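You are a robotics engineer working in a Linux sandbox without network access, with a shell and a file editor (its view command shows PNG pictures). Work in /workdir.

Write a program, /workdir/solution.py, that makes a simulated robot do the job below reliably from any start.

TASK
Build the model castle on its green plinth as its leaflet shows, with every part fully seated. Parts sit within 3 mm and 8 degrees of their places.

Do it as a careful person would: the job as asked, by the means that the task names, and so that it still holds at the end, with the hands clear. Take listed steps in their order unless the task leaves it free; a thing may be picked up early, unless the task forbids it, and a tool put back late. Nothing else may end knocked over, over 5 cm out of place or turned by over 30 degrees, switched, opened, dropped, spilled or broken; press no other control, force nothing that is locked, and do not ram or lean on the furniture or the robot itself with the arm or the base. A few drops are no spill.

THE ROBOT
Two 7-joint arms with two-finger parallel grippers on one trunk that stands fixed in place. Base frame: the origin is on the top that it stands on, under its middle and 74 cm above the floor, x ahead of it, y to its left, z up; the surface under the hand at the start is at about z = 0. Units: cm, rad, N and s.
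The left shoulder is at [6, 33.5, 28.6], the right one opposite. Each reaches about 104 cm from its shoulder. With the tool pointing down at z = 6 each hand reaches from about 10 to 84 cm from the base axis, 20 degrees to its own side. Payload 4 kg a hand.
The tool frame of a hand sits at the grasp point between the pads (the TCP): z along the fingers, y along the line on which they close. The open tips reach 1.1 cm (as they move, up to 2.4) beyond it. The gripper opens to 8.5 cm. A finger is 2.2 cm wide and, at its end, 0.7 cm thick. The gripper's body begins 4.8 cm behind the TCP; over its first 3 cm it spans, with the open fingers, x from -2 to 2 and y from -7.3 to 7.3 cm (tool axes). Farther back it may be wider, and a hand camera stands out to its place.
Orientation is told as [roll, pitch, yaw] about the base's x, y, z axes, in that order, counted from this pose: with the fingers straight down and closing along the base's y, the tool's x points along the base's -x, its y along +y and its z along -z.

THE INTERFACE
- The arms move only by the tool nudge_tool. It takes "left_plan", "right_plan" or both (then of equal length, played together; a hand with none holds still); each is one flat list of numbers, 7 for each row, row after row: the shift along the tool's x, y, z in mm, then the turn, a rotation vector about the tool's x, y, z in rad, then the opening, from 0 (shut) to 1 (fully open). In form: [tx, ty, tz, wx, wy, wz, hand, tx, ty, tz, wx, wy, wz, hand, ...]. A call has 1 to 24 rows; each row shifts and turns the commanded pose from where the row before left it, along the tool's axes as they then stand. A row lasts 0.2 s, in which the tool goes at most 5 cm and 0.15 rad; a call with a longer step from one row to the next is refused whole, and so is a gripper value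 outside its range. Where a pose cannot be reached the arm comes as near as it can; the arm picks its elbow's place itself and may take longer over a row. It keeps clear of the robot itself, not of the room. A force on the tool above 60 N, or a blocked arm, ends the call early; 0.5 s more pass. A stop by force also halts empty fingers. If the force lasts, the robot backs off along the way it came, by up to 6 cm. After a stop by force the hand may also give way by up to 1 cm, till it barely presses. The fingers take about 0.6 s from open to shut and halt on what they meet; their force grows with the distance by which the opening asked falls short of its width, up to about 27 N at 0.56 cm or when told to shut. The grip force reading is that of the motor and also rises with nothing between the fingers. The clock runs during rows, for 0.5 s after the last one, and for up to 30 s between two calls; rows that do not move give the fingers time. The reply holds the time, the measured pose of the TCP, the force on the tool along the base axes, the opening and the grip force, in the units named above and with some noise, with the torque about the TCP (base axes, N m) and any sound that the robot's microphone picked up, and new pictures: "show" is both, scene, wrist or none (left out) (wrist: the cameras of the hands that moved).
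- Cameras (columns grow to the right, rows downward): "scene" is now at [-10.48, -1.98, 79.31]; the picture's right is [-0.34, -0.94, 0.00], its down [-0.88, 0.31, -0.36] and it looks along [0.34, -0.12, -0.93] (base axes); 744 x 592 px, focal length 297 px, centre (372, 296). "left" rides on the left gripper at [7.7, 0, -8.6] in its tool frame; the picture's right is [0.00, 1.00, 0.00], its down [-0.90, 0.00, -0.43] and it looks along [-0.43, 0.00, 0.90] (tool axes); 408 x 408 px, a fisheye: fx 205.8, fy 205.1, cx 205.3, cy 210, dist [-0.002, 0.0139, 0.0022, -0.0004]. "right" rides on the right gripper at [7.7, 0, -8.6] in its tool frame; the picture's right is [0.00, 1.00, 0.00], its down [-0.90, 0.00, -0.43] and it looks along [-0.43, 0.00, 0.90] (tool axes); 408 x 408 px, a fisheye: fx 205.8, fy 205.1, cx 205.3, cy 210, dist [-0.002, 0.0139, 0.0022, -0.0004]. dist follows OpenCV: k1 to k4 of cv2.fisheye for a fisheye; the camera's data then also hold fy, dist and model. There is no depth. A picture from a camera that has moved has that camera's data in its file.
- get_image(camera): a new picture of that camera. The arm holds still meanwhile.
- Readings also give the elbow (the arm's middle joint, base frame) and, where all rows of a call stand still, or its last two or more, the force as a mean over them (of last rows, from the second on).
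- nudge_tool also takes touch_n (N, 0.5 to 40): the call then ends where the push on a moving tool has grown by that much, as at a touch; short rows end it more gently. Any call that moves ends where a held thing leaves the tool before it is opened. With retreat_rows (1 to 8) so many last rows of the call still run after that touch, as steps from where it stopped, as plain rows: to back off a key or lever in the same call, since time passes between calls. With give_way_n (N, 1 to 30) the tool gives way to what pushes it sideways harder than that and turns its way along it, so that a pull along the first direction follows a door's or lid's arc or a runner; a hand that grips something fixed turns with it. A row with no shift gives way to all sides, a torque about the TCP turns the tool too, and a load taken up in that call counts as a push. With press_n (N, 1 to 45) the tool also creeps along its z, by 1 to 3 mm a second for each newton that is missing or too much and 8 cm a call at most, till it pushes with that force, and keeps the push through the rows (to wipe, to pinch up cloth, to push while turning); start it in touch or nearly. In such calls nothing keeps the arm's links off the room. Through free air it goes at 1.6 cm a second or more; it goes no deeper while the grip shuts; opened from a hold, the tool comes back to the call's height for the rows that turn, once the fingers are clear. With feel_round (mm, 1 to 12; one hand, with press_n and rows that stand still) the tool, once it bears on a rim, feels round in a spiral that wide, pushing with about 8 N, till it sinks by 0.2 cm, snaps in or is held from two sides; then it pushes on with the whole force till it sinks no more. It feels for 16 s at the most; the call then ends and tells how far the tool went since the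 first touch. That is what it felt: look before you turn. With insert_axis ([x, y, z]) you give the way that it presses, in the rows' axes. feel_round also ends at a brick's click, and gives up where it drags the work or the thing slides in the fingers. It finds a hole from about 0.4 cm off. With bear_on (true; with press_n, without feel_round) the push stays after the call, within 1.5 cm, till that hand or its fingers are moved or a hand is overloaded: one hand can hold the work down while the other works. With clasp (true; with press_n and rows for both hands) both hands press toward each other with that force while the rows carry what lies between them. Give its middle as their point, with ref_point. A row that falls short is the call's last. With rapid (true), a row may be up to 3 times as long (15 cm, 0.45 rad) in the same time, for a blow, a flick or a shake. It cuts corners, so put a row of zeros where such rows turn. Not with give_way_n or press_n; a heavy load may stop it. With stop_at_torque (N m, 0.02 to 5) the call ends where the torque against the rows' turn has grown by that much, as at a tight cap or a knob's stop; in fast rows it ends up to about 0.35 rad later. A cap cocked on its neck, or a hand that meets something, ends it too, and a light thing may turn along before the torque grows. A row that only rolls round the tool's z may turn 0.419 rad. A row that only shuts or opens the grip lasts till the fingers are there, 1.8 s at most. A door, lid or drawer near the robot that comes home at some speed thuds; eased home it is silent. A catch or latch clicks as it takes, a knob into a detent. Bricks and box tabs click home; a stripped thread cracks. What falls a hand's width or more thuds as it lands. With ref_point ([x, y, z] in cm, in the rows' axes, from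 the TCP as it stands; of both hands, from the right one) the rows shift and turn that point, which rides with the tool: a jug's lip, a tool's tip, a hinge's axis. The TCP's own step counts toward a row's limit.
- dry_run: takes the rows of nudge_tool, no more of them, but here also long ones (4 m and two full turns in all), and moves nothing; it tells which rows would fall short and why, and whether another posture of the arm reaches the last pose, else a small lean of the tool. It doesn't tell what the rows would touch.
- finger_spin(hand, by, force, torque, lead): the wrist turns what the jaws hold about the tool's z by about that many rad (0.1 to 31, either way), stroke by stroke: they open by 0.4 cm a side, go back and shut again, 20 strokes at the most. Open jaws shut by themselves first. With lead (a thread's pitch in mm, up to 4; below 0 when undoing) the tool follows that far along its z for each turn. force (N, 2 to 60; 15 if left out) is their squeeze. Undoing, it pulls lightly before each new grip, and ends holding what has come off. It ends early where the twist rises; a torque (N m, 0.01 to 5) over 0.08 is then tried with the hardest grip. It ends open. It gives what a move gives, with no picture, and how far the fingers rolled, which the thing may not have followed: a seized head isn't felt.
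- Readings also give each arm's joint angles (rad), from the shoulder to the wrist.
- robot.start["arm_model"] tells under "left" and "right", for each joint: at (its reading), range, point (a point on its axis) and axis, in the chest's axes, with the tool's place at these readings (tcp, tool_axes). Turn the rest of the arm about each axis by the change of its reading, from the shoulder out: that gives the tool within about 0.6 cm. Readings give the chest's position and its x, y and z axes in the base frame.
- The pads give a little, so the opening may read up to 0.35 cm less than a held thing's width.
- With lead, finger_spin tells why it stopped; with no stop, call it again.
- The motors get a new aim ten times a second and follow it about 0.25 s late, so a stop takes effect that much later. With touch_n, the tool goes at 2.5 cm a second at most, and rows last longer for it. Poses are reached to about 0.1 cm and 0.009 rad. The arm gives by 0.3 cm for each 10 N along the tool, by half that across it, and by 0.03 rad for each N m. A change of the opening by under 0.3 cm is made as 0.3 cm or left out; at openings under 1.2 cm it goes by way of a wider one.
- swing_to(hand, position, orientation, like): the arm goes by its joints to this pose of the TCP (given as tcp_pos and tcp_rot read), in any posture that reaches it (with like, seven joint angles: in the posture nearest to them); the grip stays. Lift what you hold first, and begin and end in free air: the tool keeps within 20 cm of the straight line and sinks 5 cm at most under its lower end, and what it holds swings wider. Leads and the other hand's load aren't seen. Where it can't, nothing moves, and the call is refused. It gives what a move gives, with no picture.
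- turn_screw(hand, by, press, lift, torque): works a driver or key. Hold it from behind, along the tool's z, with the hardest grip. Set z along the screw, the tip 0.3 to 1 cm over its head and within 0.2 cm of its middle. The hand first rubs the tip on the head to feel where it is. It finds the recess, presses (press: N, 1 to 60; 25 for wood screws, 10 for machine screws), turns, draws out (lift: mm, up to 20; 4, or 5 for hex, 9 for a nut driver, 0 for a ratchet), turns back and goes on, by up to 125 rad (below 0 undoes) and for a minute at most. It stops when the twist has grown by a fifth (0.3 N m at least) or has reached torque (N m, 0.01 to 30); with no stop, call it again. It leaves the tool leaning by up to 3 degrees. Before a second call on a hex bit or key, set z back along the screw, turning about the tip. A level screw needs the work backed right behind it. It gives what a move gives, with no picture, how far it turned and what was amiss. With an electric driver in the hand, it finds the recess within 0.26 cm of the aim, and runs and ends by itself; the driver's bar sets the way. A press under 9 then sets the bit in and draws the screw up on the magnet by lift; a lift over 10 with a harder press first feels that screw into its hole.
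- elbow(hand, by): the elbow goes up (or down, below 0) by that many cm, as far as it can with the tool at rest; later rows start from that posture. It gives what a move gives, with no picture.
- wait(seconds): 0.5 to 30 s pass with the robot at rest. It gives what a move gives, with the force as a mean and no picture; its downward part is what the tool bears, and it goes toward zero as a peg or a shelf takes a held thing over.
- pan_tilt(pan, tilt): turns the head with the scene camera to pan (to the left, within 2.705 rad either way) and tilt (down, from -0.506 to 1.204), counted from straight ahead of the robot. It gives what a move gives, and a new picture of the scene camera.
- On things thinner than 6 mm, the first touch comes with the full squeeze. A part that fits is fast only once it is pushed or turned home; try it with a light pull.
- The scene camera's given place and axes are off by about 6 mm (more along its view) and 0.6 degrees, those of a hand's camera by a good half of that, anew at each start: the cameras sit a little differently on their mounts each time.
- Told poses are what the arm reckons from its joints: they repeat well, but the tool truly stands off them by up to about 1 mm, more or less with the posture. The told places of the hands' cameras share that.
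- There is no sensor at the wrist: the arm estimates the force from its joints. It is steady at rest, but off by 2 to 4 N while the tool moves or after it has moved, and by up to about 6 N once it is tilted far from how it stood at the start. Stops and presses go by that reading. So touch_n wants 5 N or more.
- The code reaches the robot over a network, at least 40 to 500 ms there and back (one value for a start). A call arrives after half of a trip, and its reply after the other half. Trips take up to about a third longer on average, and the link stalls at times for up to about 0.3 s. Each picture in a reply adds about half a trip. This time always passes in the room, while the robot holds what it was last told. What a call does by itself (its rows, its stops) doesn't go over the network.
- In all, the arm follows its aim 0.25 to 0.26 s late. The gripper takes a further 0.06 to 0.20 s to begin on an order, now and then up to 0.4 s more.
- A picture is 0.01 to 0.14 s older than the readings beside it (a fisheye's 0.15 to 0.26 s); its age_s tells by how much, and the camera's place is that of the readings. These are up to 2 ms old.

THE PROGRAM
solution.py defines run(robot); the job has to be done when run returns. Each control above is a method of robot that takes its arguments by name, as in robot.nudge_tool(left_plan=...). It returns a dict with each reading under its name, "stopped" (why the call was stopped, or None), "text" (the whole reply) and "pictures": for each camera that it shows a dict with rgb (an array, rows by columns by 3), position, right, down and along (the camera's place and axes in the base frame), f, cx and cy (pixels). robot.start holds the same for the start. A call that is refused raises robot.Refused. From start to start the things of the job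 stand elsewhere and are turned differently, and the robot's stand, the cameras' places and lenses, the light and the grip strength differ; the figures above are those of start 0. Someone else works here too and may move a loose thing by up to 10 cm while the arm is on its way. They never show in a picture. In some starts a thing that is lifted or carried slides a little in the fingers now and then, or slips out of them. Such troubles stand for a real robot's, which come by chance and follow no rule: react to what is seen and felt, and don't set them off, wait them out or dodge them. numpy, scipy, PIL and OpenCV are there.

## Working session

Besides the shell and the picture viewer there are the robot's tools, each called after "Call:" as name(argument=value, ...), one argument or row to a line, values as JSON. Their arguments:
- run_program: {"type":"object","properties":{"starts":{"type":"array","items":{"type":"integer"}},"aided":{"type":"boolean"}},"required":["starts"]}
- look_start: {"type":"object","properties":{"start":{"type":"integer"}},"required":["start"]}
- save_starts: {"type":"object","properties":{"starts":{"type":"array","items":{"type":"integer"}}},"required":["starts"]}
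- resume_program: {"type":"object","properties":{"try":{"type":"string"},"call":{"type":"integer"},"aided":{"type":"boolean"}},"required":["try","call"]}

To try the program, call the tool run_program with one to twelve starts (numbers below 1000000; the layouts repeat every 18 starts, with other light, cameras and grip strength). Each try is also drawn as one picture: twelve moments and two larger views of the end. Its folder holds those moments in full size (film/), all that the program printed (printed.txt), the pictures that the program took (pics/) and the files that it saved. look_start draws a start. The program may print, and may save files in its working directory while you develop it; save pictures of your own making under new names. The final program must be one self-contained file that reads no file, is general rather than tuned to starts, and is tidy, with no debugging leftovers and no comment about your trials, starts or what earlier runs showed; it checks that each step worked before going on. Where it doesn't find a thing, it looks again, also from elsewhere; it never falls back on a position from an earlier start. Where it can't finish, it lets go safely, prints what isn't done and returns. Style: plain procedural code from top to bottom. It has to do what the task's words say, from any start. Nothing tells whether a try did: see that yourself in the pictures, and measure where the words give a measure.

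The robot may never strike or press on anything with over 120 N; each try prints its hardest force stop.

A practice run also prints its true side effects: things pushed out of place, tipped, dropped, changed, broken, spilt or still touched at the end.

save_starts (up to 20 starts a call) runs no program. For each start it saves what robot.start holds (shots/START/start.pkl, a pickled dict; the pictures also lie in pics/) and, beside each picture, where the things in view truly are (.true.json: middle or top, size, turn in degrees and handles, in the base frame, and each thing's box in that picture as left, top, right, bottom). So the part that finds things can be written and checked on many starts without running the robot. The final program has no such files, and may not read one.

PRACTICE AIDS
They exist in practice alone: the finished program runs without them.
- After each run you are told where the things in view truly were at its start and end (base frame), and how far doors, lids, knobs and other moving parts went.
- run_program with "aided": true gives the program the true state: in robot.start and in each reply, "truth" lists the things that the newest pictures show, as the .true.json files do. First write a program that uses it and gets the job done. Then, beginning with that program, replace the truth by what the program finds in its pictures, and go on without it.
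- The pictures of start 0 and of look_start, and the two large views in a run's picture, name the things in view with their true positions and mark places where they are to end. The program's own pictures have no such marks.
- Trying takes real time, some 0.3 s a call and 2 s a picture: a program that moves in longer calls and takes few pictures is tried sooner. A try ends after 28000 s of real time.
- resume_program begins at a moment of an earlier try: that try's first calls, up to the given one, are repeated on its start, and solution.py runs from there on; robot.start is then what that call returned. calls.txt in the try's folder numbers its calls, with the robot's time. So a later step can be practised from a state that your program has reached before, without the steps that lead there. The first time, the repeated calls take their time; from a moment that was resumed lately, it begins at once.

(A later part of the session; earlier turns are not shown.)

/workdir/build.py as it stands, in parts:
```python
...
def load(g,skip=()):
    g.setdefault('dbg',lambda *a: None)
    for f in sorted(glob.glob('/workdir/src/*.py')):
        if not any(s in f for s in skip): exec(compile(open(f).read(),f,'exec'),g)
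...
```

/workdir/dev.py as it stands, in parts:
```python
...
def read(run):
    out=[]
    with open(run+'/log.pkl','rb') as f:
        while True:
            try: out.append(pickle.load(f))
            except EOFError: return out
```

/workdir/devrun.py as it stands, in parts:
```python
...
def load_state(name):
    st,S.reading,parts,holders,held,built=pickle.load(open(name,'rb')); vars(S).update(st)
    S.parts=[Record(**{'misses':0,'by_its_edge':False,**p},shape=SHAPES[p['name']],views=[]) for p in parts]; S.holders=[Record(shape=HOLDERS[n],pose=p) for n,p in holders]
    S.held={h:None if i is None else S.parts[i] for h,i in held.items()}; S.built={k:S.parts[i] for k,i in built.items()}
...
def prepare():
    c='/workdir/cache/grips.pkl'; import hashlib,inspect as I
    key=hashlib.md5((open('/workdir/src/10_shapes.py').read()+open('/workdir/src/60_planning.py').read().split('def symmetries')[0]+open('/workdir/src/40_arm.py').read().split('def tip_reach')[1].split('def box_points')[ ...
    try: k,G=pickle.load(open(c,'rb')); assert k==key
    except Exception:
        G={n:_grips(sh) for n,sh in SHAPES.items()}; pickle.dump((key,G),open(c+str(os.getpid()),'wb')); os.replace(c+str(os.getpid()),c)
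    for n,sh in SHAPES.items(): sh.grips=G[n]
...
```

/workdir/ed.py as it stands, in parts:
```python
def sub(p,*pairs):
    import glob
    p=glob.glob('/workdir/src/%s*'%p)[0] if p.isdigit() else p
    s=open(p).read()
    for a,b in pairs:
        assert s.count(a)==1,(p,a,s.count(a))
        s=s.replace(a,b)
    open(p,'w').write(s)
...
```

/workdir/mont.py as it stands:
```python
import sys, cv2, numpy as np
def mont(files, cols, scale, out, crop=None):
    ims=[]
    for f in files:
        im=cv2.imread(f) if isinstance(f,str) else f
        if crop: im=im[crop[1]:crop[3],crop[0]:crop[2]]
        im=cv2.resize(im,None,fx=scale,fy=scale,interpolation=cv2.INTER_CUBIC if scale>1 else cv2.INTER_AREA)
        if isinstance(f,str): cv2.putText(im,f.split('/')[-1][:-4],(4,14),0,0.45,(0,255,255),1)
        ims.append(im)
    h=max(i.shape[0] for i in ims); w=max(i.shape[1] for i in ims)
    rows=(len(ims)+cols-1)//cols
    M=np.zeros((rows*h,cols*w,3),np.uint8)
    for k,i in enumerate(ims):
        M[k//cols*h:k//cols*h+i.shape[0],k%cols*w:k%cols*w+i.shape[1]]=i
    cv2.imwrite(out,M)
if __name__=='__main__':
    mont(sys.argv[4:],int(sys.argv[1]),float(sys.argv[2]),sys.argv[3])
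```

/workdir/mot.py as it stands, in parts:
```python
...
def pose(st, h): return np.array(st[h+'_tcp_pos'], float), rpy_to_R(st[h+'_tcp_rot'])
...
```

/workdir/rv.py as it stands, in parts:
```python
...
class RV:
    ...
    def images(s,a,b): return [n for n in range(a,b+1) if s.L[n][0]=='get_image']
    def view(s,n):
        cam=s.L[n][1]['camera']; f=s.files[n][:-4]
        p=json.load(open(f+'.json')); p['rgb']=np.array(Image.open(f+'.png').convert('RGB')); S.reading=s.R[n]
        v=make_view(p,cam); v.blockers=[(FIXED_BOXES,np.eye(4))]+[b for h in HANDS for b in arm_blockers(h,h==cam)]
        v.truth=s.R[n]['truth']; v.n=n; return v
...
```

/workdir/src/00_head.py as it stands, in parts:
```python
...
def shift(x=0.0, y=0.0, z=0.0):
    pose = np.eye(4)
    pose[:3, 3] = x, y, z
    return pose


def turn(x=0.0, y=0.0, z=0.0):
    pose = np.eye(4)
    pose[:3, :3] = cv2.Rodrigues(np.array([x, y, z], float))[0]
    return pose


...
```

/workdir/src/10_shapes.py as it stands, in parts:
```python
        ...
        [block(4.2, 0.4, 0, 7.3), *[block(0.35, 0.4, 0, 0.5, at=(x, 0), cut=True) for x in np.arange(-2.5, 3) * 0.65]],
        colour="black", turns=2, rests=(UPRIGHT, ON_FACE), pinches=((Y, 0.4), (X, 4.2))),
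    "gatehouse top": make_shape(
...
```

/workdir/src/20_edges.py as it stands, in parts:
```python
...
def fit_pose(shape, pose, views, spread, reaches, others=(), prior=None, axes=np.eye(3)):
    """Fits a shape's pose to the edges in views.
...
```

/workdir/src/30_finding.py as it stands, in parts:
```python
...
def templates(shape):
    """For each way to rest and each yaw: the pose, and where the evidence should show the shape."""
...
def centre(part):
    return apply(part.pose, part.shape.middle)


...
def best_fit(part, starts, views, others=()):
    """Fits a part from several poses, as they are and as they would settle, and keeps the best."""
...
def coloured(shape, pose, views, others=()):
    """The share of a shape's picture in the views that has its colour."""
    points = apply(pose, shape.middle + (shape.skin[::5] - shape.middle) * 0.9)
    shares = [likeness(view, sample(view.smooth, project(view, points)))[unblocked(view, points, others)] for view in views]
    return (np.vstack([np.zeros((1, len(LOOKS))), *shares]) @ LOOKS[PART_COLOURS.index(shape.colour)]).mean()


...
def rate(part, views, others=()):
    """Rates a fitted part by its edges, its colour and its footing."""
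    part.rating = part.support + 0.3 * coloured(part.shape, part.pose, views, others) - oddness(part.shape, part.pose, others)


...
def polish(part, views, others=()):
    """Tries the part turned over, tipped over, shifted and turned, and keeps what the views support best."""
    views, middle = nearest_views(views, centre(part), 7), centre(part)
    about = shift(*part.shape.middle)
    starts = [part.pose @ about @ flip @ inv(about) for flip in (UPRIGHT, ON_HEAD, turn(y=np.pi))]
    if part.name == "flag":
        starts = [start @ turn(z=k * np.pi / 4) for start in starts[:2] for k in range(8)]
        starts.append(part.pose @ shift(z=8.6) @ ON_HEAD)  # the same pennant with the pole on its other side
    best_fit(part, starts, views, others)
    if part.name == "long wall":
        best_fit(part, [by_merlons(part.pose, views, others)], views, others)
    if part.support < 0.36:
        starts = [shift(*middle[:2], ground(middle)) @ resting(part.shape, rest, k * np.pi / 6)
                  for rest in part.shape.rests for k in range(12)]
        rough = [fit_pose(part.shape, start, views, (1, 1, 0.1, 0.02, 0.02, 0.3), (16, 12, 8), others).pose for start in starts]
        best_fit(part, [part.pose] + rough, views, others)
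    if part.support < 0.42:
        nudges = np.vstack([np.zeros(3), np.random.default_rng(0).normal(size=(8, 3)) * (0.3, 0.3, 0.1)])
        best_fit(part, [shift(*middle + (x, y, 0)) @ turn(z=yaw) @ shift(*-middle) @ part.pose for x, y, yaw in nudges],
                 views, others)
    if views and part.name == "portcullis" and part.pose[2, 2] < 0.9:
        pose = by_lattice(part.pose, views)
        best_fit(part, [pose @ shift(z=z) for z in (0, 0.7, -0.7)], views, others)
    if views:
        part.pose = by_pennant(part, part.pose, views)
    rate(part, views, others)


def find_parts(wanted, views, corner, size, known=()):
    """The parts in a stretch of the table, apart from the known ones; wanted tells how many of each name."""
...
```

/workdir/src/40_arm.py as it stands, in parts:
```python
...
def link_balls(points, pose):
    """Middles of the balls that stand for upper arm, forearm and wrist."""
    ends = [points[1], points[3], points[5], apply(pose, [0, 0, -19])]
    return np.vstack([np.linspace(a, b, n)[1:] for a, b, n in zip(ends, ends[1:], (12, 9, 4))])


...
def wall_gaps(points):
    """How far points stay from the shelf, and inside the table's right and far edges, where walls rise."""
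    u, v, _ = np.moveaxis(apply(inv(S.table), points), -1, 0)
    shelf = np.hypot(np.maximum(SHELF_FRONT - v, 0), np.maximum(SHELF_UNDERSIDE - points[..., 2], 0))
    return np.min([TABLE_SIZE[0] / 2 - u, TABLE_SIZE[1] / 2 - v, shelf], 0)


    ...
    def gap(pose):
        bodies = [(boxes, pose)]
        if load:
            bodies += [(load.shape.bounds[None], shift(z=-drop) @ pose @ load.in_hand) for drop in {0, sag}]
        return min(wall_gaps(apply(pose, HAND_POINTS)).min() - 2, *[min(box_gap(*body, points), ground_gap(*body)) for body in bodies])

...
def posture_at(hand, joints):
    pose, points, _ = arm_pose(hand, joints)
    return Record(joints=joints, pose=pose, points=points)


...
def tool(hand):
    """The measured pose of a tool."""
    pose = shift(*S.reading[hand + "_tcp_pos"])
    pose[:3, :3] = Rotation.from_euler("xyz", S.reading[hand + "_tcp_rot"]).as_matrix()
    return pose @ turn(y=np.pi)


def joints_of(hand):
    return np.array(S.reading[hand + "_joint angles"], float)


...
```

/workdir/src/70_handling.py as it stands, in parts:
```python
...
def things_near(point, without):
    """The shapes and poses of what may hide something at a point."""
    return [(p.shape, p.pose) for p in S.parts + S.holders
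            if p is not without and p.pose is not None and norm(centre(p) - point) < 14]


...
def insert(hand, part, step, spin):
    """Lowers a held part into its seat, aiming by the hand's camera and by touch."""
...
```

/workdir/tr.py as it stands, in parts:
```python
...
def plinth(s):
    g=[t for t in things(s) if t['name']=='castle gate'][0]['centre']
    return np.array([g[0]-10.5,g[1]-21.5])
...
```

```bash
cd /workdir && cat > t31.py <<'E'
from devrun import *
load_state('runs/032_start231/state763.pkl')
print({k:v for k,v in S.reading.items() if k not in('text','truth')})
print(S.reading['text'][:900])
for h in HANDS:
    p=posture_at(h,joints_of(h)); print(h,np.round(p.points,1)); b=link_balls(p.points,p.pose); print(np.round(wall_gaps(b),1))
print(S.plinth[:3,3], S.command['right'][:3,3], tool('right')[:3,3])
import pickle
L=pickle.load(open('runs/032_start231/log.pkl','rb')); print(type(L),len(L))
for e in L[759:766]: print(str(e)[:700]); print()
E
python3 t31.py 2>&1 | cut -c1-1400
```

```text
{'stopped': 'stopped in row 3 (right hand): the arm was blocked (upper arm on something outside); the commanded pose is now the measured one', 'time': 1699.6, 'left_tcp_pos': [35.73, 32.92, 60.36], 'left_tcp_rot': [0.003, 0.488, -3.136], 'left_force': [0.8, -0.7, 0.2], 'left_moment': [0.33, 0.07, 0.15], 'left_grip_width': 5.37, 'left_finger_force': 0.1, 'left_joint angles': [0.227, -0.255, 0.12, 1.201, 0.077, 1.707, -0.077], 'left_elbow': [-4.19, 35.9, 69.29], 'right_tcp_pos': [44.27, -32.89, 6.42], 'right_tcp_rot': [-0.283, 0.01, 2.3], 'right_force': [0.5, -0.7, 1.6], 'right_moment': [0.08, 0.06, -0.09], 'right_grip_width': 1.18, 'right_finger_force': 0.2, 'right_joint angles': [-0.48, 0.553, -0.41, 2.243, 0.005, 0.192, -0.7], 'right_elbow': [25.1, -43.62, 64.51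], "right joints allow a turn about the tool's z of": [3.491, -5.061], 'the right upper arm leant on something, up to 87 N': '', 'chest position': [0.01, 0.02, 28.59], 'chest axes': [[1.0, 0.0, 0.0], [0.0, 1.0, 0.0], [0.0, 0.0, 1.0]], 'head pan, tilt': [-0.3, 1.199], 'hardest press of base, trunk or arm so far': '61 N', 'stops so far': 1, 'stopped in row 3 (right hand)': 'the arm was blocked (upper arm on something outside); the commanded pose is now the measured one'}
time: 1699.6
left_tcp_pos: [35.73, 32.92, 60.36]
left_tcp_rot: [0.003, 0.488, -3.136]
left_force: [0.8, -0.7, 0.2]
left_moment: [0.33, 0.07, 0.15]
left_grip_width: 5.37
left_finger_force: 0.1
left_joint angles: [0.227, -0.255, 0.12, 1.201, 0.077, 1.707, -0.077]
left_elbow: [-4.19, 35.9, 69.29]
right_tcp_pos: [44.27, -32.89, 6.42]
right_tcp_rot: [-0.283, 0.01, 2.3]
right_force: [0.5, -0.7, 1.6]
right_moment: [0.08, 0.06, -0.09]
right_grip_width: 1.18
right_finger_force: 0.2
right_joint angles: [-0.48, 0.553, -0.41, 2.243, 0.005, 0.192, -0.7]
right_elbow: [25.1, -43.62, 64.51]
right joints allow a turn about the tool's z of: [3.491, -5.061]
the right upper arm leant on something, up to 87 N
chest position: [0.01, 0.02, 28.59]
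chest axes: [[1.0, 0.0, 0.0], [0.0, 1.0, 0.0], [0.0, 0.0, 1.0]]
head pan, tilt: [-0.3, 1.199]
hardest press of base, trunk or arm so far: 61 N
stops so far: 1
stopped
left [[ 6.  33.  15.8]
 [ 6.1 33.5 28.6]
 [ 1.1 35.4 48.9]
 [-4.1 35.9 69.3]
 [12.7 33.8 81.5]
 [21.2 33.  87.7]
 [29.1 32.9 72.9]]
[56.6 55.3 54.2 53.4 52.8 52.6 52.6 52.8 53.4 54.2 55.1 52.  48.8 45.6
 42.5 39.3 36.1 33.  29.8 27.9 26.1 24.2]
right [[  6.  -33.   15.8]
 [  5.8 -33.5  28.6]
 [ 15.3 -39.1  46.5]
 [ 25.2 -43.6  64.5]
 [ 33.5 -39.9  45.8]
 [ 37.7 -38.4  36.2]
 [ 41.3 -35.4  20.1]]
[15.  14.1 13.2 12.3 11.4 10.4  9.5  8.6  7.7  6.8  5.8  6.5  7.1  7.8
  8.4  9.1  9.7 10.4 11.  11.8 12.5 13.2]
[30.46007456 11.74172123  2.16869031] [ 44.27 -32.89   6.42] [ 44.27 -32.89   6.42]
<class 'tuple'> 3
```

```bash
cd /workdir && cat dev.py; cat > t32.py <<'E'
from devrun import *
import glob,pickle,sys
for d in sorted(sum([glob.glob('runs/%s_*'%r) for r in sys.argv[1:]],[])):
    try: L=pickle.load(open(d+'/log.pkl','rb'))
    except Exception as e: print(d,e); continue
    print(d,[type(x).__name__ for x in L],[len(x) if hasattr(x,'__len__') else x for x in L]); 
    for x in L: print(str(x)[:300])
    break
E
python3 t32.py 032
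```

```text
"""Logging proxy for the robot (development only)."""
import pickle, os, time
class Log:
    def __init__(s, robot, verbose=False):
        s._r=robot; s.start=robot.start; s.Refused=robot.Refused; s.log=[]; s.verbose=verbose
        s._f=open('log.pkl','wb'); s.n=0; s.truth=robot.start.get('truth',[]); s.time=0
        pickle.dump(('start',{},{k:v for k,v in robot.start.items() if k!='pictures'}),s._f)
    def __getattr__(s,name):
        f=getattr(s._r,name)
        def call(**kw):
            s.n+=1
            try: r=f(**kw)
            except s.Refused as e:
                pickle.dump((name,kw,{'refused':str(e)}),s._f); s._f.flush(); print('  [%d] REFUSED'%s.n,name,str(e)[:300]); raise
            pickle.dump((name,kw,{k:v for k,v in r.items() if k!='pictures'}),s._f); s._f.flush()
            if r.get('truth'): s.truth=r['truth']
            s.time=r.get('time',s.time)
            return r
        return call
def read(run):
    out=[]
    with open(run+'/log.pkl','rb') as f:
        while True:
            try: out.append(pickle.load(f))
            except EOFError: return out
runs/032_start230 ['str', 'dict', 'dict'] [5, 0, 24]
start
{}
{'stopped': None, 'text': 'time: 0.0\nleft_tcp_pos: [43.68, 32.32, 27.1]\nleft_tcp_rot: [0.0, 0.0, 0.001]\nleft_force: [0.0, 0.0, 0.0]\nleft_moment: [0.0, 0.0, 0.0]\nleft_grip_width: 8.52\nleft_finger_force: 0.0\nleft_joint angles: [-0.899, 0.625, -1.484, 1.723, 0.632, 1.396, 2.45]\nleft_elbow: [20.
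```

```bash
cd /workdir && cat > t32.py <<'E'
from devrun import *
import glob,pickle,sys,dev
PY={}
for d in sorted(sum([glob.glob('runs/%s_*'%r) for r in sys.argv[1:]],[])):
    try: L=dev.read(d)
    except Exception as e: print(d,e); continue
    T=[t for n,k,r in L[:80] for t in r.get('truth',[]) if t['name']=='castle plinth']
    if not T: print(d,'no plinth'); continue
    py=T[0]['centre'][1]; px=T[0]['centre'][0]
    E=np.array([r['right_elbow'] if 'right_elbow' in r else [0,0,0] for n,k,r in L]); gap=E[:,1]-(py-61)
    k=np.argsort(gap)[:1][0]
    lean=[(i,key) for i,(n,kw,r) in enumerate(L) for key in r if 'leant' in key or 'brush' in key or 'touched' in key]
    print(d[5:],'py %.1f'%py,'min %.1f at %d'%(gap[k],k),np.round(E[k]),'n<7: %d n<9: %d n<11: %d'%((gap<7).sum(),(gap<9).sum(),(gap<11).sum()),lean[:3],L[-1][2].get('hardest press of base, trunk or arm so far'))
E
python3 t32.py 024 028 029 031 032 | cut -c1-250
```

```text
024_start49 py 11.5 min 6.6 at 433 [ -2. -43.  69.] n<7: 88 n<9: 111 n<11: 116 [] None
024_start50 py 1.5 min 7.6 at 350 [ 28. -52.  59.] n<7: 0 n<9: 7 n<11: 7 [] None
024_start51 py 11.5 min 8.9 at 254 [ -3. -41.  69.] n<7: 0 n<9: 16 n<11: 62 [] None
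024_start52 py 1.5 min 11.2 at 564 [ 24. -48.  63.] n<7: 0 n<9: 0 n<11: 0 [] None
024_start53 py 11.5 min 6.1 at 50 [ -1. -43.  69.] n<7: 47 n<9: 82 n<11: 151 [] None
024_start57 py 1.5 min 7.0 at 194 [ 23. -52.  62.] n<7: 0 n<9: 5 n<11: 7 [] None
028_start39 py 1.5 min 19.3 at 5 [ 24. -40.  66.] n<7: 0 n<9: 0 n<11: 0 [] None
028_start41 py -3.5 min 17.0 at 192 [ 27. -48.  62.] n<7: 0 n<9: 0 n<11: 0 [] None
028_start43 py 11.5 min 8.2 at 233 [ -2. -41.  69.] n<7: 0 n<9: 78 n<11: 96 [] None
028_start45 py 6.5 min 12.6 at 276 [ -2. -42.  69.] n<7: 0 n<9: 0 n<11: 0 [] None
028_start46 py -8.5 min 13.9 at 46 [ 23. -56.  60.] n<7: 0 n<9: 0 n<11: 0 [] None
028_start57 py 1.5 min 15.0 at 40 [ -1. -44.  69.] n<7: 0 n<9: 0 n<11: 0 [] None
029_start216 py -8.5 min 9.9 at 206 [ 26. -60.  55.] n<7: 0 n<9: 0 n<11: 2 [] None
029_start217 py -3.5 min 10.0 at 759 [ 33. -55.  53.] n<7: 0 n<9: 0 n<11: 1 [] None
029_start218 py 1.5 min 14.6 at 557 [ 23. -45.  65.] n<7: 0 n<9: 0 n<11: 0 [] None
029_start219 py 1.5 min 6.8 at 176 [ 23. -53.  62.] n<7: 2 n<9: 4 n<11: 5 [] None
029_start220 py 11.5 min 7.3 at 236 [ -2. -42.  69.] n<7: 0 n<9: 77 n<11: 78 [] None
029_start221 py -3.5 min 16.3 at 355 [  2. -48.  68.] n<7: 0 n<9: 0 n<11: 0 [] None
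031_start222 py 1.5 min 6.5 at 131 [ 35. -53.  52.] n<7: 3 n<9: 6 n<11: 12 [] None
031_start223 py 11.5 min 7.2 at 85 [ -4. -42.  69.] n<7: 0 n<9: 19 n<11: 100 [] None
031_start224 py 16.5 min 6.7 at 356 [ -4. -38.  69.] n<7: 27 n<9: 338 n<11: 342 [] None
031_start225 py 6.5 min 9.8 at 183 [ 34. -45.  58.] n<7: 0 n<9: 0 n<11: 42 [] None
031_start226 py -8.5 min 13.6 at 640 [ 29. -56.  55.] n<7: 0 n<9: 0 n<11: 0 [] None
031_start227 py 1.5 min 14.2 at 134 [ 25. -45.  64.] n<7: 0 n<9: 0 n<11: 0 [] None
031_start228 py -3.5 min 11.8 at 461 [ 15. -53.  65.] n<7: 0 n<9: 0 n<11: 0 [] None
031_start229 py 11.5 min 7.2 at 376 [ -2. -42.  69.] n<7: 0 n<9: 85 n<11: 174 [] None
032_start230 py 1.5 min 8.5 at 534 [  8. -51.  67.] n<7: 0 n<9: 3 n<11: 3 [] None
032_start231 py 11.5 min 5.9 at 763 [ 25. -44.  65.] n<7: 3 n<9: 6 n<11: 115 [(763, 'the right upper arm leant on something, up to 87 N')] 61 N
032_start232 py 1.5 min 11.1 at 840 [ 24. -48.  63.] n<7: 0 n<9: 0 n<11: 0 [] None
032_start233 py 11.5 min 6.0 at 372 [ -2. -44.  69.] n<7: 37 n<9: 103 n<11: 150 [] None
032_start237 py 1.5 min 8.0 at 165 [ 23. -52.  62.] n<7: 0 n<9: 2 n<11: 6 [] None
032_start246 py -3.5 min 13.0 at 107 [ 24. -51.  62.] n<7: 0 n<9: 0 n<11: 0 [] None
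```

```bash
cd /workdir && cat > t33.py <<'E'
import dev,numpy as np
L=dev.read('runs/032_start231')
for i in range(759,768):
    n,k,r=L[i]; p=k.get('right_plan'); print(i,n,len(p)//7 if p else '',r['right_tcp_pos'],r['right_tcp_rot'],r['right_elbow'],r['right_joint angles'])
E
python3 t33.py; cat > t34.py <<'E'
# rectify the right wall from several views
from ov import *
import json,glob
d='/workdir/runs/032_start231'; P=np.array([30.46,11.74])
best=[]
for f in glob.glob(d+'/pics/*.json'):
    if 'true' in f: continue
    j=json.load(open(f)); a=np.array(j['along']); best.append((a[1],f,np.round(j['position']),np.round(a,2)))
best.sort(key=lambda b:b[0])
for b in best[:8]: print(b[1].split('/')[-1],b[2],b[3])
print([b[1].split('/')[-1] for b in best if 'scene' in b[1]])
E
python3 t34.py
```

```text
205_left.json [32.  8. 22.] [-0.11 -0.98 -0.18]
375_left.json [36. 30. 23.] [-0.11 -0.81 -0.57]
896_left.json [32. 22. 23.] [ 0.17 -0.8  -0.57]
929_left.json [31. 26. 27.] [-0.   -0.7  -0.71]
489_right.json [31. 26. 27.] [-0.   -0.7  -0.71]
794_right.json [26. 25. 27.] [ 0.15 -0.68 -0.72]
229_right.json [28. 25. 27.] [-0.01 -0.68 -0.74]
392_right.json [43. -9. 23.] [ 0.16 -0.67 -0.73]
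['157_scene.json', '003_scene.json', '004_scene.json', '156_scene.json', '000_scene.json', '002_scene.json', '001_scene.json', '154_scene.json', '155_scene.json']Traceback (most recent call last):
  File "/workdir/t33.py", line 4, in <module>
    n,k,r=L[i]; p=k.get('right_plan'); print(i,n,len(p)//7 if p else '',r['right_tcp_pos'],r['right_tcp_rot'],r['right_elbow'],r['right_joint angles'])
                                                                        ~^^^^^^^^^^^^^^^^^
KeyError: 'right_tcp_pos'
```

```bash
cd /workdir && cat > t33.py <<'E'
import dev,numpy as np
L=dev.read('runs/032_start231')
for i in range(759,768):
    n,k,r=L[i]; p=k.get('right_plan')
    if 'right_elbow' in r: print(i,n,len(p)//7 if p else '',r['right_tcp_pos'],r['right_tcp_rot'],r['right_elbow'],r['right_joint angles'])
E
python3 t33.py; python3 -c "
import cv2,numpy as np
d='/workdir/runs/032_start231/pics/'
a=[cv2.imread(d+n+'.png') for n in ('157_scene','004_scene','205_left','375_left')]
a[2]=cv2.resize(a[2],(744,744));a[3]=cv2.resize(a[3],(744,744))
cv2.imwrite('/workdir/v/ov.png',np.vstack([np.hstack(a[:2]),np.hstack(a[2:])]))"
```

```text
760 nudge_tool 1 [51.49, -28.56, 14.74] [0.421, 0.056, 1.632] [36.29, -29.19, 57.51] [0.143, 0.812, 0.058, 1.241, -0.003, 1.513, -1.616]
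761 nudge_tool 6 [45.43, -33.42, 7.44] [0.002, 0.002, 2.281] [27.9, -36.2, 64.4] [-0.119, 0.557, -0.148, 1.998, 0.143, 0.595, -0.986]
763 nudge_tool 3 [44.27, -32.89, 6.42] [-0.283, 0.01, 2.3] [25.1, -43.62, 64.51] [-0.48, 0.553, -0.41, 2.243, 0.005, 0.192, -0.7]
764 nudge_tool 10 [43.18, -33.79, 11.28] [-0.283, 0.01, 2.3] [19.49, -43.01, 67.22] [-0.599, 0.417, -0.503, 2.224, -0.04, 0.358, -0.651]
765 nudge_tool 11 [28.1, 5.7, 20.6] [-0.394, -0.18, 2.607] [16.8, -29.11, 69.11] [0.401, 0.284, -0.609, 2.054, -0.075, 0.466, -1.47]
767 nudge_tool 10 [34.02, 14.28, 21.35] [0.148, -0.321, 3.136] [31.29, -9.99, 53.09] [0.756, 0.958, -0.557, 0.796, 0.218, 1.745, -1.136]
```

View /workdir/v/ov.png

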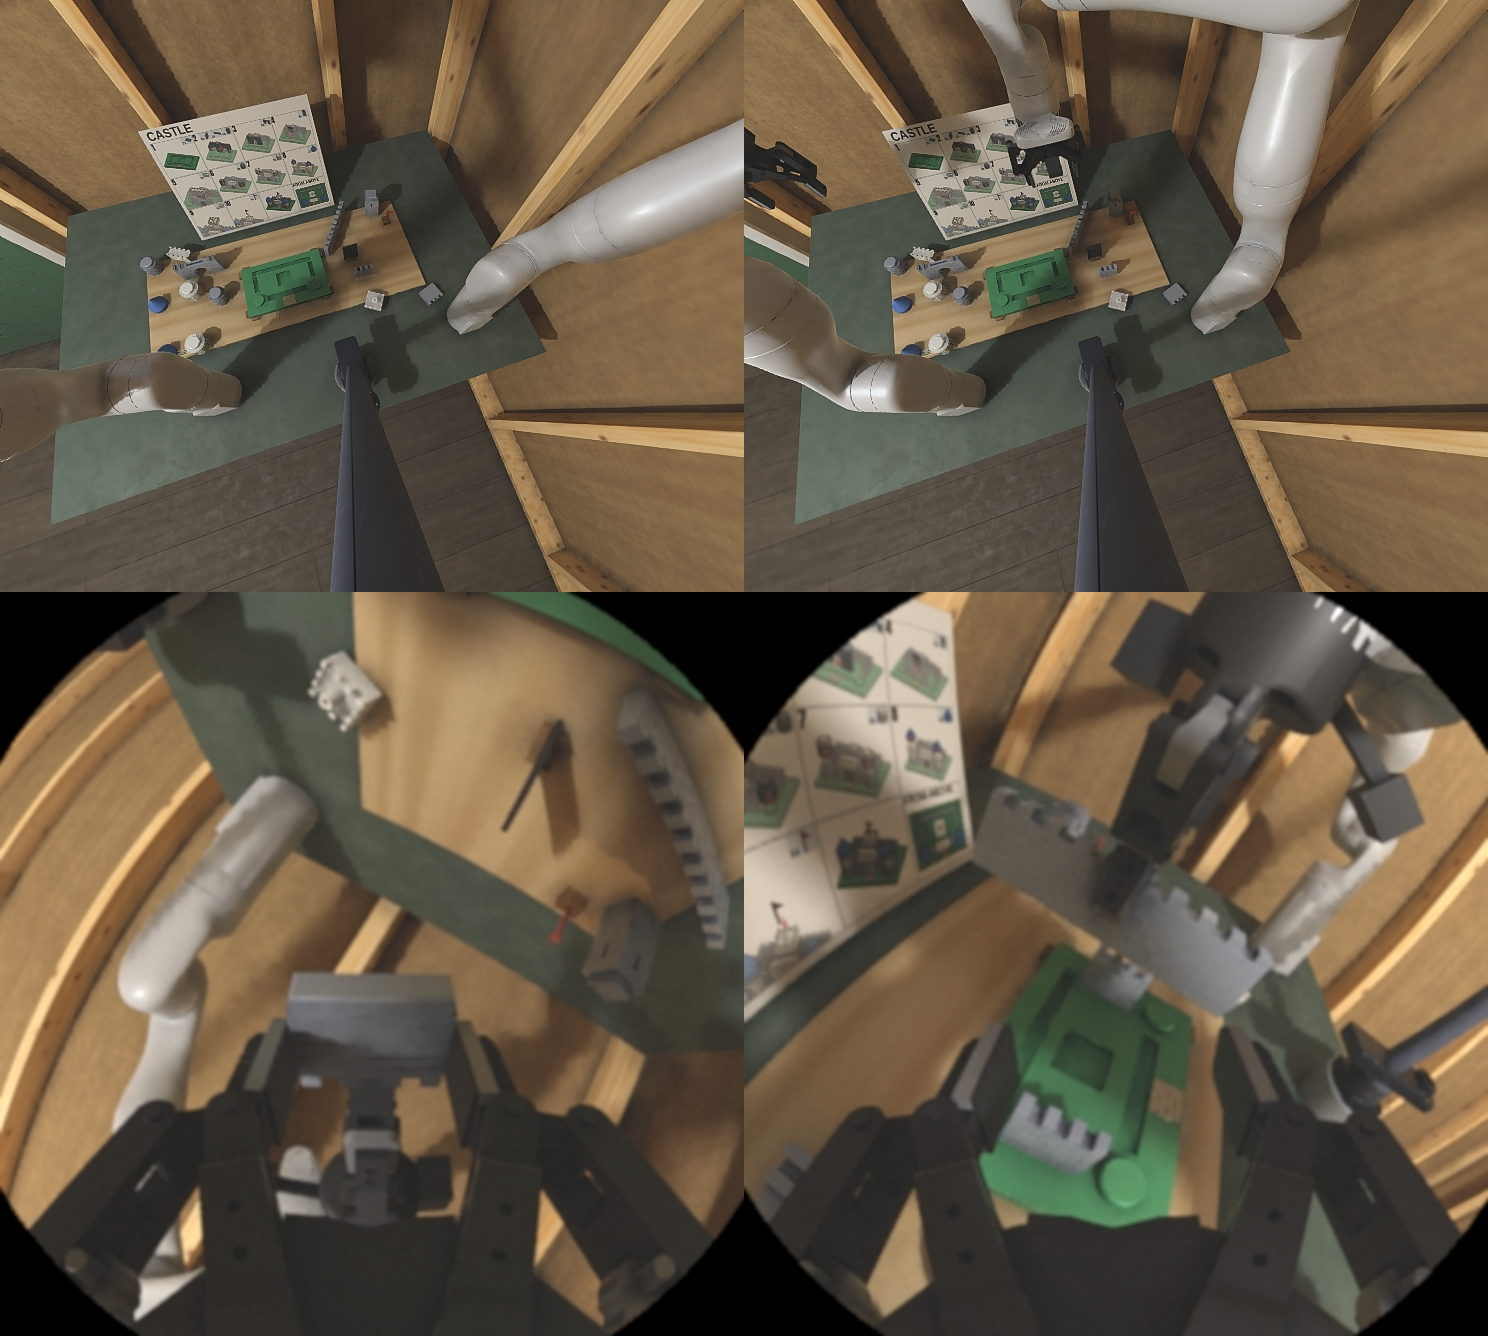

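```bash
cd /workdir && cp -r src src_bak10 && cat rv.py && cat ed.py && sed -n 1,205p src/20_edges.py
```

```text
"""rebuild views of a run: RV('018_start36').view(n)"""
from devrun import *
import devrun as D, json, glob, dev
from PIL import Image
from ov import draw, load_ov
from mont import mont
class RV:
    def __init__(s,run):
        s.d=glob.glob('/workdir/runs/%s*'%run)[0]; s.L=dev.read(s.d); s.run=run; s.R=[]; last={}
        for name,kw,r in s.L: last={**last,**r}; s.R.append(last)
        st=s.L[0][2]
        S.arm_model={h:{k:np.array(v) for k,v in st['arm_model'][h].items()} for h in HANDS}; S.chest=np.array(st['chest position']); S.robot_points=robot_points()
        s.log=[l for l in open(s.d+'/dbg.txt').read().split('\n') if l[:4].strip().isdigit()]
        fs=sorted((f for f in glob.glob(s.d+'/pics/*.png') if not f.split('/')[-1].startswith('000_')),key=lambda f:int(f.split('/')[-1].split('_')[0]))
        ns=[n for n,(name,kw,r) in enumerate(s.L) if name in('get_image','pan_tilt')]; assert len(ns)==len(fs),(len(ns),len(fs)); s.files=dict(zip(ns,fs))
    def ov(s,n): return load_ov(s.run,n)
    def images(s,a,b): return [n for n in range(a,b+1) if s.L[n][0]=='get_image']
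    def view(s,n):
        cam=s.L[n][1]['camera']; f=s.files[n][:-4]
        p=json.load(open(f+'.json')); p['rgb']=np.array(Image.open(f+'.png').convert('RGB')); S.reading=s.R[n]
        v=make_view(p,cam); v.blockers=[(FIXED_BOXES,np.eye(4))]+[b for h in HANDS for b in arm_blockers(h,h==cam)]
        v.truth=s.R[n]['truth']; v.n=n; return v
    def find(s,word): return [(int(l[:4]),l) for l in s.log if word in l]
def sub(p,*pairs):
    import glob
    p=glob.glob('/workdir/src/%s*'%p)[0] if p.isdigit() else p
    s=open(p).read()
    for a,b in pairs:
        assert s.count(a)==1,(p,a,s.count(a))
        s=s.replace(a,b)
    open(p,'w').write(s)
def between(p,a,b,new):
    import glob
    p=glob.glob('/workdir/src/%s*'%p)[0]
    s=open(p).read(); i=s.index(a); j=s.index(b,i+1) if b else len(s)
    open(p,'w').write(s[:i]+new+s[j:])
# ---------------------------------------------------------------- fitting shapes to pictures

def make_view(picture, camera):
    """A picture with its camera's told pose."""
    told = frame(picture["right"], picture["down"], picture["along"], picture["position"])
    told[:3, :3] = Rotation.from_matrix(told[:3, :3]).as_matrix()
    return Record(rgb=np.asarray(picture["rgb"]), told=told, camera=camera, dist=picture.get("dist"),
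                  focal=np.array([picture["f"], picture.get("fy", picture["f"])]),
                  centre=np.array([picture["cx"], picture["cy"]]), blockers=[],
                  smooth=cv2.GaussianBlur(np.asarray(picture["rgb"], np.float32), (0, 0), 0.6))


def camera_pose(view):
    return view.told @ S.mount[view.camera]


def project(view, points):
    local = apply(inv(camera_pose(view)), points)
    if view.dist is None:
        return local[..., :2] / np.maximum(local[..., 2:], 1e-3) * view.focal + view.centre
    off = np.hypot(local[..., 0], local[..., 1]) + 1e-9
    angle = np.arctan2(off, local[..., 2])
    bent = angle * np.polyval([*view.dist[::-1], 1], np.minimum(angle, 1.6) ** 2)
    return local[..., :2] * (bent / off)[..., None] * view.focal + view.centre


def sample(image, pixels):
    """The image's values at pixels, which may lie between its own."""
    flat = pixels.reshape(-1, 2).astype(np.float32)
    rows = np.resize(flat, (len(flat) // 1024 + 1, 1024, 2))
    values = cv2.remap(image, rows, None, cv2.INTER_LINEAR, borderMode=cv2.BORDER_REPLICATE)
    return values.reshape(-1, *image.shape[2:])[:len(flat)].reshape(pixels.shape[:-1] + image.shape[2:])


def in_picture(view, pixels, margin=4):
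    size = np.array(view.rgb.shape[1::-1])
    within = ((pixels > margin) & (pixels < size - margin)).all(-1)
    return within if view.dist is None else within & (norm(pixels - view.centre) < 226 - margin)


def crossing(box, points, eye):
    """Where the lines from points to the eye enter and leave a box, as shares of their length."""
    way = eye - points
    reach = (box.T[:, None] - points) / np.where(abs(way) < 1e-9, 1e-9, way)
    return np.maximum(reach.min(0).max(-1), 0), np.minimum(reach.max(0).min(-1), 1)


def behind(shape, points, eye):
    """Which points (in the shape's frame) the shape hides from the eye."""
    enter, leave = crossing(shape.bounds, points, eye)
    hidden = enter < leave
    if hidden.any():
        start, way = points[hidden], eye - points[hidden]
        count = int(((leave - enter)[hidden] * norm(way)).max() / 0.15) + 2
        shares = np.linspace(enter[hidden], leave[hidden], count)[..., None]
        cells = ((start + way * shares - shape.bounds[:, 0]) / VOXEL + 1).astype(int)
        cells = np.clip(cells, 0, np.array(shape.voxels.shape) - 1)
        hidden[hidden] = shape.voxels[cells[..., 0], cells[..., 1], cells[..., 2]].any(0)
    return hidden


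def outline(shape, eye):
    """The edges and round sides that an eye (in the shape's frame) sees: points and directions."""
    points, along, out = shape.edges
    if len(shape.sides):
        z, radius, slope = np.tile(shape.sides, (2, 1)).T
        cosine = (radius + slope * (eye[2] - z)) / (np.hypot(*eye[:2]) + 1e-9)
        angle = np.arctan2(eye[1], eye[0]) + np.arccos(np.clip(cosine, -1, 1)) * np.repeat([1, -1], len(z) // 2)
        radial = np.c_[np.cos(angle), np.sin(angle), 0 * angle]
        rim = abs(cosine) < 1
        points = np.vstack([points, (radial * radius[:, None] + UP * z[:, None])[rim]])
        along = np.vstack([along, unit(radial * slope[:, None] + UP)[rim]])
        out = np.vstack([out, unit(radial - UP * slope[:, None])[rim]])
    seen = ~behind(shape, points + 0.11 * out, eye)
    return points[seen], along[seen], out[seen]


def unblocked(view, points, others=()):
    """Which points the view shows, in spite of the hands and of other things (shape, pose)."""
    eye = camera_pose(view)[:3, 3]
    clear = in_picture(view, project(view, points))
    for boxes, pose in view.blockers:
        local, local_eye = apply(inv(pose), points), apply(inv(pose), eye)
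        for box in boxes:
            enter, leave = crossing(box, local, local_eye)
            clear &= enter >= leave
    for shape, pose in others:
        clear[clear] = ~behind(shape, apply(inv(pose), points[clear]), apply(inv(pose), eye))
    return clear


def seen_edges(view, shape, pose, others=()):
    points, along, out = outline(shape, apply(inv(pose), camera_pose(view)[:3, 3]))
    clear = unblocked(view, apply(pose, points + 0.11 * out), others)
    return points[clear], along[clear], out[clear]


def redness(rgb):
    return np.minimum(rgb @ np.float32([1, -2, 1]), rgb @ np.float32([2, -2, 0])).clip(0)


def match_edges(view, pose, edges, reach, red=False):
    """Looks across each edge for the picture's nearest strong edge, up to reach pixels away.

    For a red thing, only an edge counts that is red on its inner side.
    Gives the points, how each moves across its edge in the picture when it moves in space
    (pixels per cm), the offset of what was found (pixels) and the weight of that find.
    """
    points = apply(pose, edges[0])
    pixels = project(view, points)
    rates = np.stack([project(view, points + axis) - pixels for axis in np.eye(3) * 0.01], 1) * 100
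    along = np.einsum("ni,nij->nj", edges[1] @ pose[:3, :3].T, rates)
    length, along = norm(along), unit(along)
    across = along[:, ::-1] * (1, -1)
    offsets = np.arange(-reach - 1, reach + 1.1, 0.5)
    spots = pixels[:, None] + across[:, None] * offsets[:, None]
    profile = sum(sample(view.smooth, spots + along[:, None] * k) for k in (-1, 0, 1)) / 3
    rates = np.einsum("nij,nj->ni", rates, across)
    slope = norm(profile[:, 2:] - profile[:, :-2])
    if red:
        level, outward = np.maximum(redness(profile), 6), np.sign((edges[2] @ pose[:3, :3].T * rates).sum(1))
        slope = 3 * np.maximum((level[:, :-2] - level[:, 2:]) * outward[:, None], 0)
    slope = slope / (norm(profile[:, 1:-1]) + 90)
    left, middle, right = slope[:, :-2], slope[:, 1:-1], slope[:, 2:]
    places = offsets[2:-2] + 0.25 * (right - left) / np.maximum(2 * middle - left - right, 1e-6)
    merit = ((middle > left) & (middle >= right)) * middle / (middle + 0.03) / (1 + (offsets[2:-2] / reach * 1.5) ** 2)
    best = np.arange(len(points)), merit.argmax(1)
    weight = (merit[best] > 0) * middle[best] ** 2 / (middle[best] ** 2 + 0.02 ** 2) * np.minimum(length / 8, 1)
    return points, rates, np.where(weight > 0, places[best], 0), weight


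def twist_rows(points, rates, origin):
    return np.hstack([rates, np.cross(points - origin, rates)])


def robust(offsets, scale):
    return 1 / (1 + (offsets / scale) ** 2) ** 2


def solve(rows, offsets, weights, spread, pull, scale):
    """A robust least-squares step; spread and pull are the prior's widths and where its middle lies."""
    step = np.zeros(rows.shape[1])
    for k in range(4):
        weighted = rows.T * weights * robust(offsets - rows @ step, scale * (1 if k else 2))
        stiffness = weighted @ rows + np.diag(np.asarray(spread) ** -2.0)
        step = np.linalg.solve(stiffness, weighted @ offsets + pull * np.asarray(spread) ** -2.0)
    return step, stiffness


def fit_pose(shape, pose, views, spread, reaches, others=(), prior=None, axes=np.eye(3)):
    """Fits a shape's pose to the edges in views.

    spread is how far it may shift and turn from the prior along the axes (columns). The result's
    support is the share of its edges that the pictures confirm.
    """
    prior = pose if prior is None else prior
    both = np.kron(np.eye(2), axes)
    support, stiffness, edges = 0.0, np.eye(6), None
    for k, reach in enumerate(reaches):
        if k % 2 == 0:
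            edges = [seen_edges(view, shape, pose, others) for view in views]
        found = [match_edges(view, pose, e, reach, shape.colour == "red") for view, e in zip(views, edges) if len(e[0])]
        if not found:
            break
        points, rates, offsets, weights = (np.concatenate(a) for a in zip(*found))
        middle = apply(pose, shape.middle)
        rows = twist_rows(points, rates, middle) @ both
        pull = np.r_[apply(prior, shape.middle) - middle, rotvec(prior @ inv(pose))] @ both
        step, stiffness = solve(rows, offsets, weights, spread, pull, max(reach / 3, 0.7))
        support = (weights * robust(offsets - rows @ step, 1.2)).sum() / (len(weights) + 10)
        step = both @ step
        pose = shift(*middle + step[:3]) @ turn(*step[3:]) @ shift(*-middle) @ pose
    return Record(pose=pose, support=support, error=np.sqrt(np.diag(np.linalg.inv(stiffness))))


def calibrate(views, reaches=(9, 9, 5, 5, 3, 2, 2)):
    """Finds the plinth's exact pose and how each camera really sits on its mount."""
    cameras = list(S.mount)
    spread = np.r_[3, 3, 0.03, 0.001, 0.001, 0.1, np.tile([0.3, 0.3, 0.5, 0.008, 0.008, 0.008], len(cameras)),
                   np.tile([0.04] * 3 + [0.001] * 3, len(views))]
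    for reach in reaches:
        rows, offsets, weights = [], [], []
        for k, view in enumerate(views):
            points, along, out = seen_edges(view, PLINTH, S.plinth)
            top = abs(points[:, 2]) < 0.01
            if top.sum() < 30:
                continue
            points, rates, offset, weight = match_edges(view, S.plinth, (points[top], along[top]), reach)
            camera = camera_pose(view)
            by_camera = -twist_rows(apply(inv(camera), points), rates @ camera[:3, :3], 0)
            row = np.zeros((len(points), 1 + len(cameras) + len(views), 6))
            row[:, 0] = twist_rows(points, rates, S.plinth[:3, 3])
            row[:, 1 + cameras.index(view.camera)] = row[:, 1 + len(cameras) + k] = by_camera
            rows.append(row.reshape(len(points), -1)), offsets.append(offset), weights.append(weight)
        pull = np.zeros((1 + len(cameras) + len(views), 6))
        pull[0, 2:5] = PLINTH_TOP - S.plinth[2, 3], *swing(S.plinth[:3, 2], UP)[:2]
        pull[1:1 + len(cameras)] = [-np.r_[S.mount[c][:3, 3], rotvec(S.mount[c])] for c in cameras]
        rows, offsets, weights = np.vstack(rows), np.concatenate(offsets), np.concatenate(weights)
        step = solve(rows, offsets, weights, spread, pull.ravel(), max(reach / 3, 0.7))[0]
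        support = np.average(robust(offsets - rows @ step, 1.2), weights=weights)
        step = step.reshape(-1, 6)
        S.plinth = shift(*step[0, :3]) @ turned(S.plinth, step[0, 3:])
        for camera, change in zip(cameras, step[1:]):
            S.mount[camera] = S.mount[camera] @ shift(*change[:3]) @ turn(*change[3:])
    return support
```

```bash
cd /workdir && cat > t35.py <<'E'
from rv import *
import time
R=RV('032_start237'); load_state('runs/032_start237/state678.pkl'); prepare()
for sh in SHAPES.values(): sh.templates=list(templates(sh))
port=next(p for p in S.parts if p.name=='portcullis')
known=[p for p in S.parts if p.pose is not None and p is not port]
T=np.array([33.0,-13.0,3.68])
for a,b in ((280,290),(313,324),(541,550),(650,659),(704,713),(727,736)):
    V=[R.view(n) for n in R.images(a,b)]
    t=time.time(); F=find_parts({'portcullis':1},V,T[:2]-12+(1,1),(24,24),known)
    print(a,len(V),[(round(f.rating,2),round(f.support,2),np.round(centre(f)-T,2),round(np.degrees(np.arccos(f.pose[2,2])))) for f in F],round(time.time()-t))
E
python3 t35.py; python3 - <<'E'
import sys; sys.path.insert(0,'/workdir')
from ed import *
sub('10',('colour="black", turns=2, rests=(UPRIGHT, ON_FACE),','colour="black", turns=2, rests=(UPRIGHT, ON_FACE, ON_END),'))
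E
python3 t35.py
```

```text
280 4 [(np.float64(0.49), np.float64(0.25), array([-0.54, -0.92,  0.7 ]), 8)] 4
313 4 [(np.float64(0.37), np.float64(0.28), array([ 1.88,  0.14, -1.8 ]), 77)] 4
541 4 [(np.float64(0.43), np.float64(0.22), array([-0.12, -1.17,  0.78]), 1)] 4
650 4 [(np.float64(0.37), np.float64(0.18), array([-0.64, -0.93,  1.11]), 9)] 4
704 4 [(np.float64(0.29), np.float64(0.24), array([ 2.08,  3.09, -1.29]), 87)] 4
727 4 [(np.float64(0.4), np.float64(0.23), array([-0.27, -0.91,  0.61]), 5)] 4
280 4 [(np.float64(0.66), np.float64(0.44), array([-0.08, -0.59, -0.2 ]), 78)] 5
313 4 [(np.float64(0.49), np.float64(0.35), array([-0.3 , -1.86, -0.38]), 80)] 5
541 4 [(np.float64(0.75), np.float64(0.53), array([ 0.04,  0.01, -0.04]), 78)] 1
650 4 [(np.float64(0.63), np.float64(0.42), array([-0.12, -0.86, -0.21]), 79)] 2
704 4 [(np.float64(0.47), np.float64(0.28), array([ 0.75, -0.06, -0.64]), 90)] 5
727 4 [(np.float64(0.67), np.float64(0.47), array([-0.11, -0.88, -0.23]), 78)] 2
```

```bash
cd /workdir && python3 - <<'E'
import sys; sys.path.insert(0,'/workdir')
from ed import *
sub('30',('[pose @ shift(z=z) for z in (0, 0.7, -0.7)]','[pose @ shift(z=z) for z in np.arange(-2, 2.1, 0.5)]'))
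E
python3 t35.py; cat > t36.py <<'E'
from rv import *
import time
R=RV('032_start237'); load_state('runs/032_start237/state678.pkl'); prepare()
port=next(p for p in S.parts if p.name=='portcullis')
known=[p for p in S.parts if p.pose is not None and p is not port]
T=np.array([33.0,-13.0,3.68]); sh=port.shape
for a,b in ((280,290),(313,324),(541,550),(650,659),(704,713),(727,736)):
    V=[R.view(n) for n in R.images(a,b)]
    for err in ((-.5,-1,.7),(2,0,-1.8)):
        t=time.time(); mid=T+err; others=things_near(mid,port)
        starts=[]
        for r in Rotation.random(80,random_state=0).as_rotvec():
            starts.append(shift(*mid)@turn(*r)@shift(*-sh.middle))
        fits=[fit_pose(sh,s,V,(1,1,1,.4,.4,.4),(16,12,8,6,4,3),others) for s in starts]
        fits.sort(key=lambda f:-f.support-.3*coloured(sh,f.pose,V,others))
        p=Record(name='portcullis',shape=sh); best_fit(p,[f.pose for f in fits[:5]],V,others); rate(p,V,others)
        print(a,'%.2f %.2f'%(p.rating,p.support),np.round(centre(p)-T,2),round(np.degrees(np.arccos(p.pose[2,2]))),round(time.time()-t))
E
python3 t36.py
```

```text
280 4 [(np.float64(0.76), np.float64(0.54), array([ 0.02,  0.02, -0.06]), 78)] 5
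313 4 [(np.float64(0.6), np.float64(0.39), array([-0.08, -0.58, -0.15]), 79)] 5
541 4 [(np.float64(0.75), np.float64(0.53), array([ 0.04,  0.01, -0.04]), 78)] 1
650 4 [(np.float64(0.74), np.float64(0.52), array([ 0.01, -0.  , -0.06]), 77)] 2
704 4 [(np.float64(0.47), np.float64(0.27), array([ 0.47, -0.39, -0.74]), 91)] 5
727 4 [(np.float64(0.78), np.float64(0.56), array([ 0.01, -0.01, -0.04]), 78)] 2
280 0.54 0.38 [-0.86 -0.55  0.04] 100 5
280 0.29 0.20 [2.97 1.9  0.55] 85 5
313 0.70 0.50 [ 0.03  0.03 -0.05] 102 5
313 0.30 0.22 [ 2.74  0.28 -1.59] 94 5
541 0.53 0.35 [-0.23 -0.09  0.36] 95 5
541 0.27 0.23 [ 3.34  1.29 -0.76] 86 5
650 0.72 0.51 [-0.    0.01 -0.07] 77 5
650 0.27 0.20 [ 3.1  -1.24 -0.95] 116 5
704 0.66 0.47 [ 0.03  0.08 -0.03] 103 5
704 0.24 0.20 [ 3.27  1.4  -0.58] 83 5
727 0.71 0.51 [ 0.02  0.03 -0.03] 103 5
727 0.26 0.21 [ 3.45  1.62 -0.71] 92 5
```

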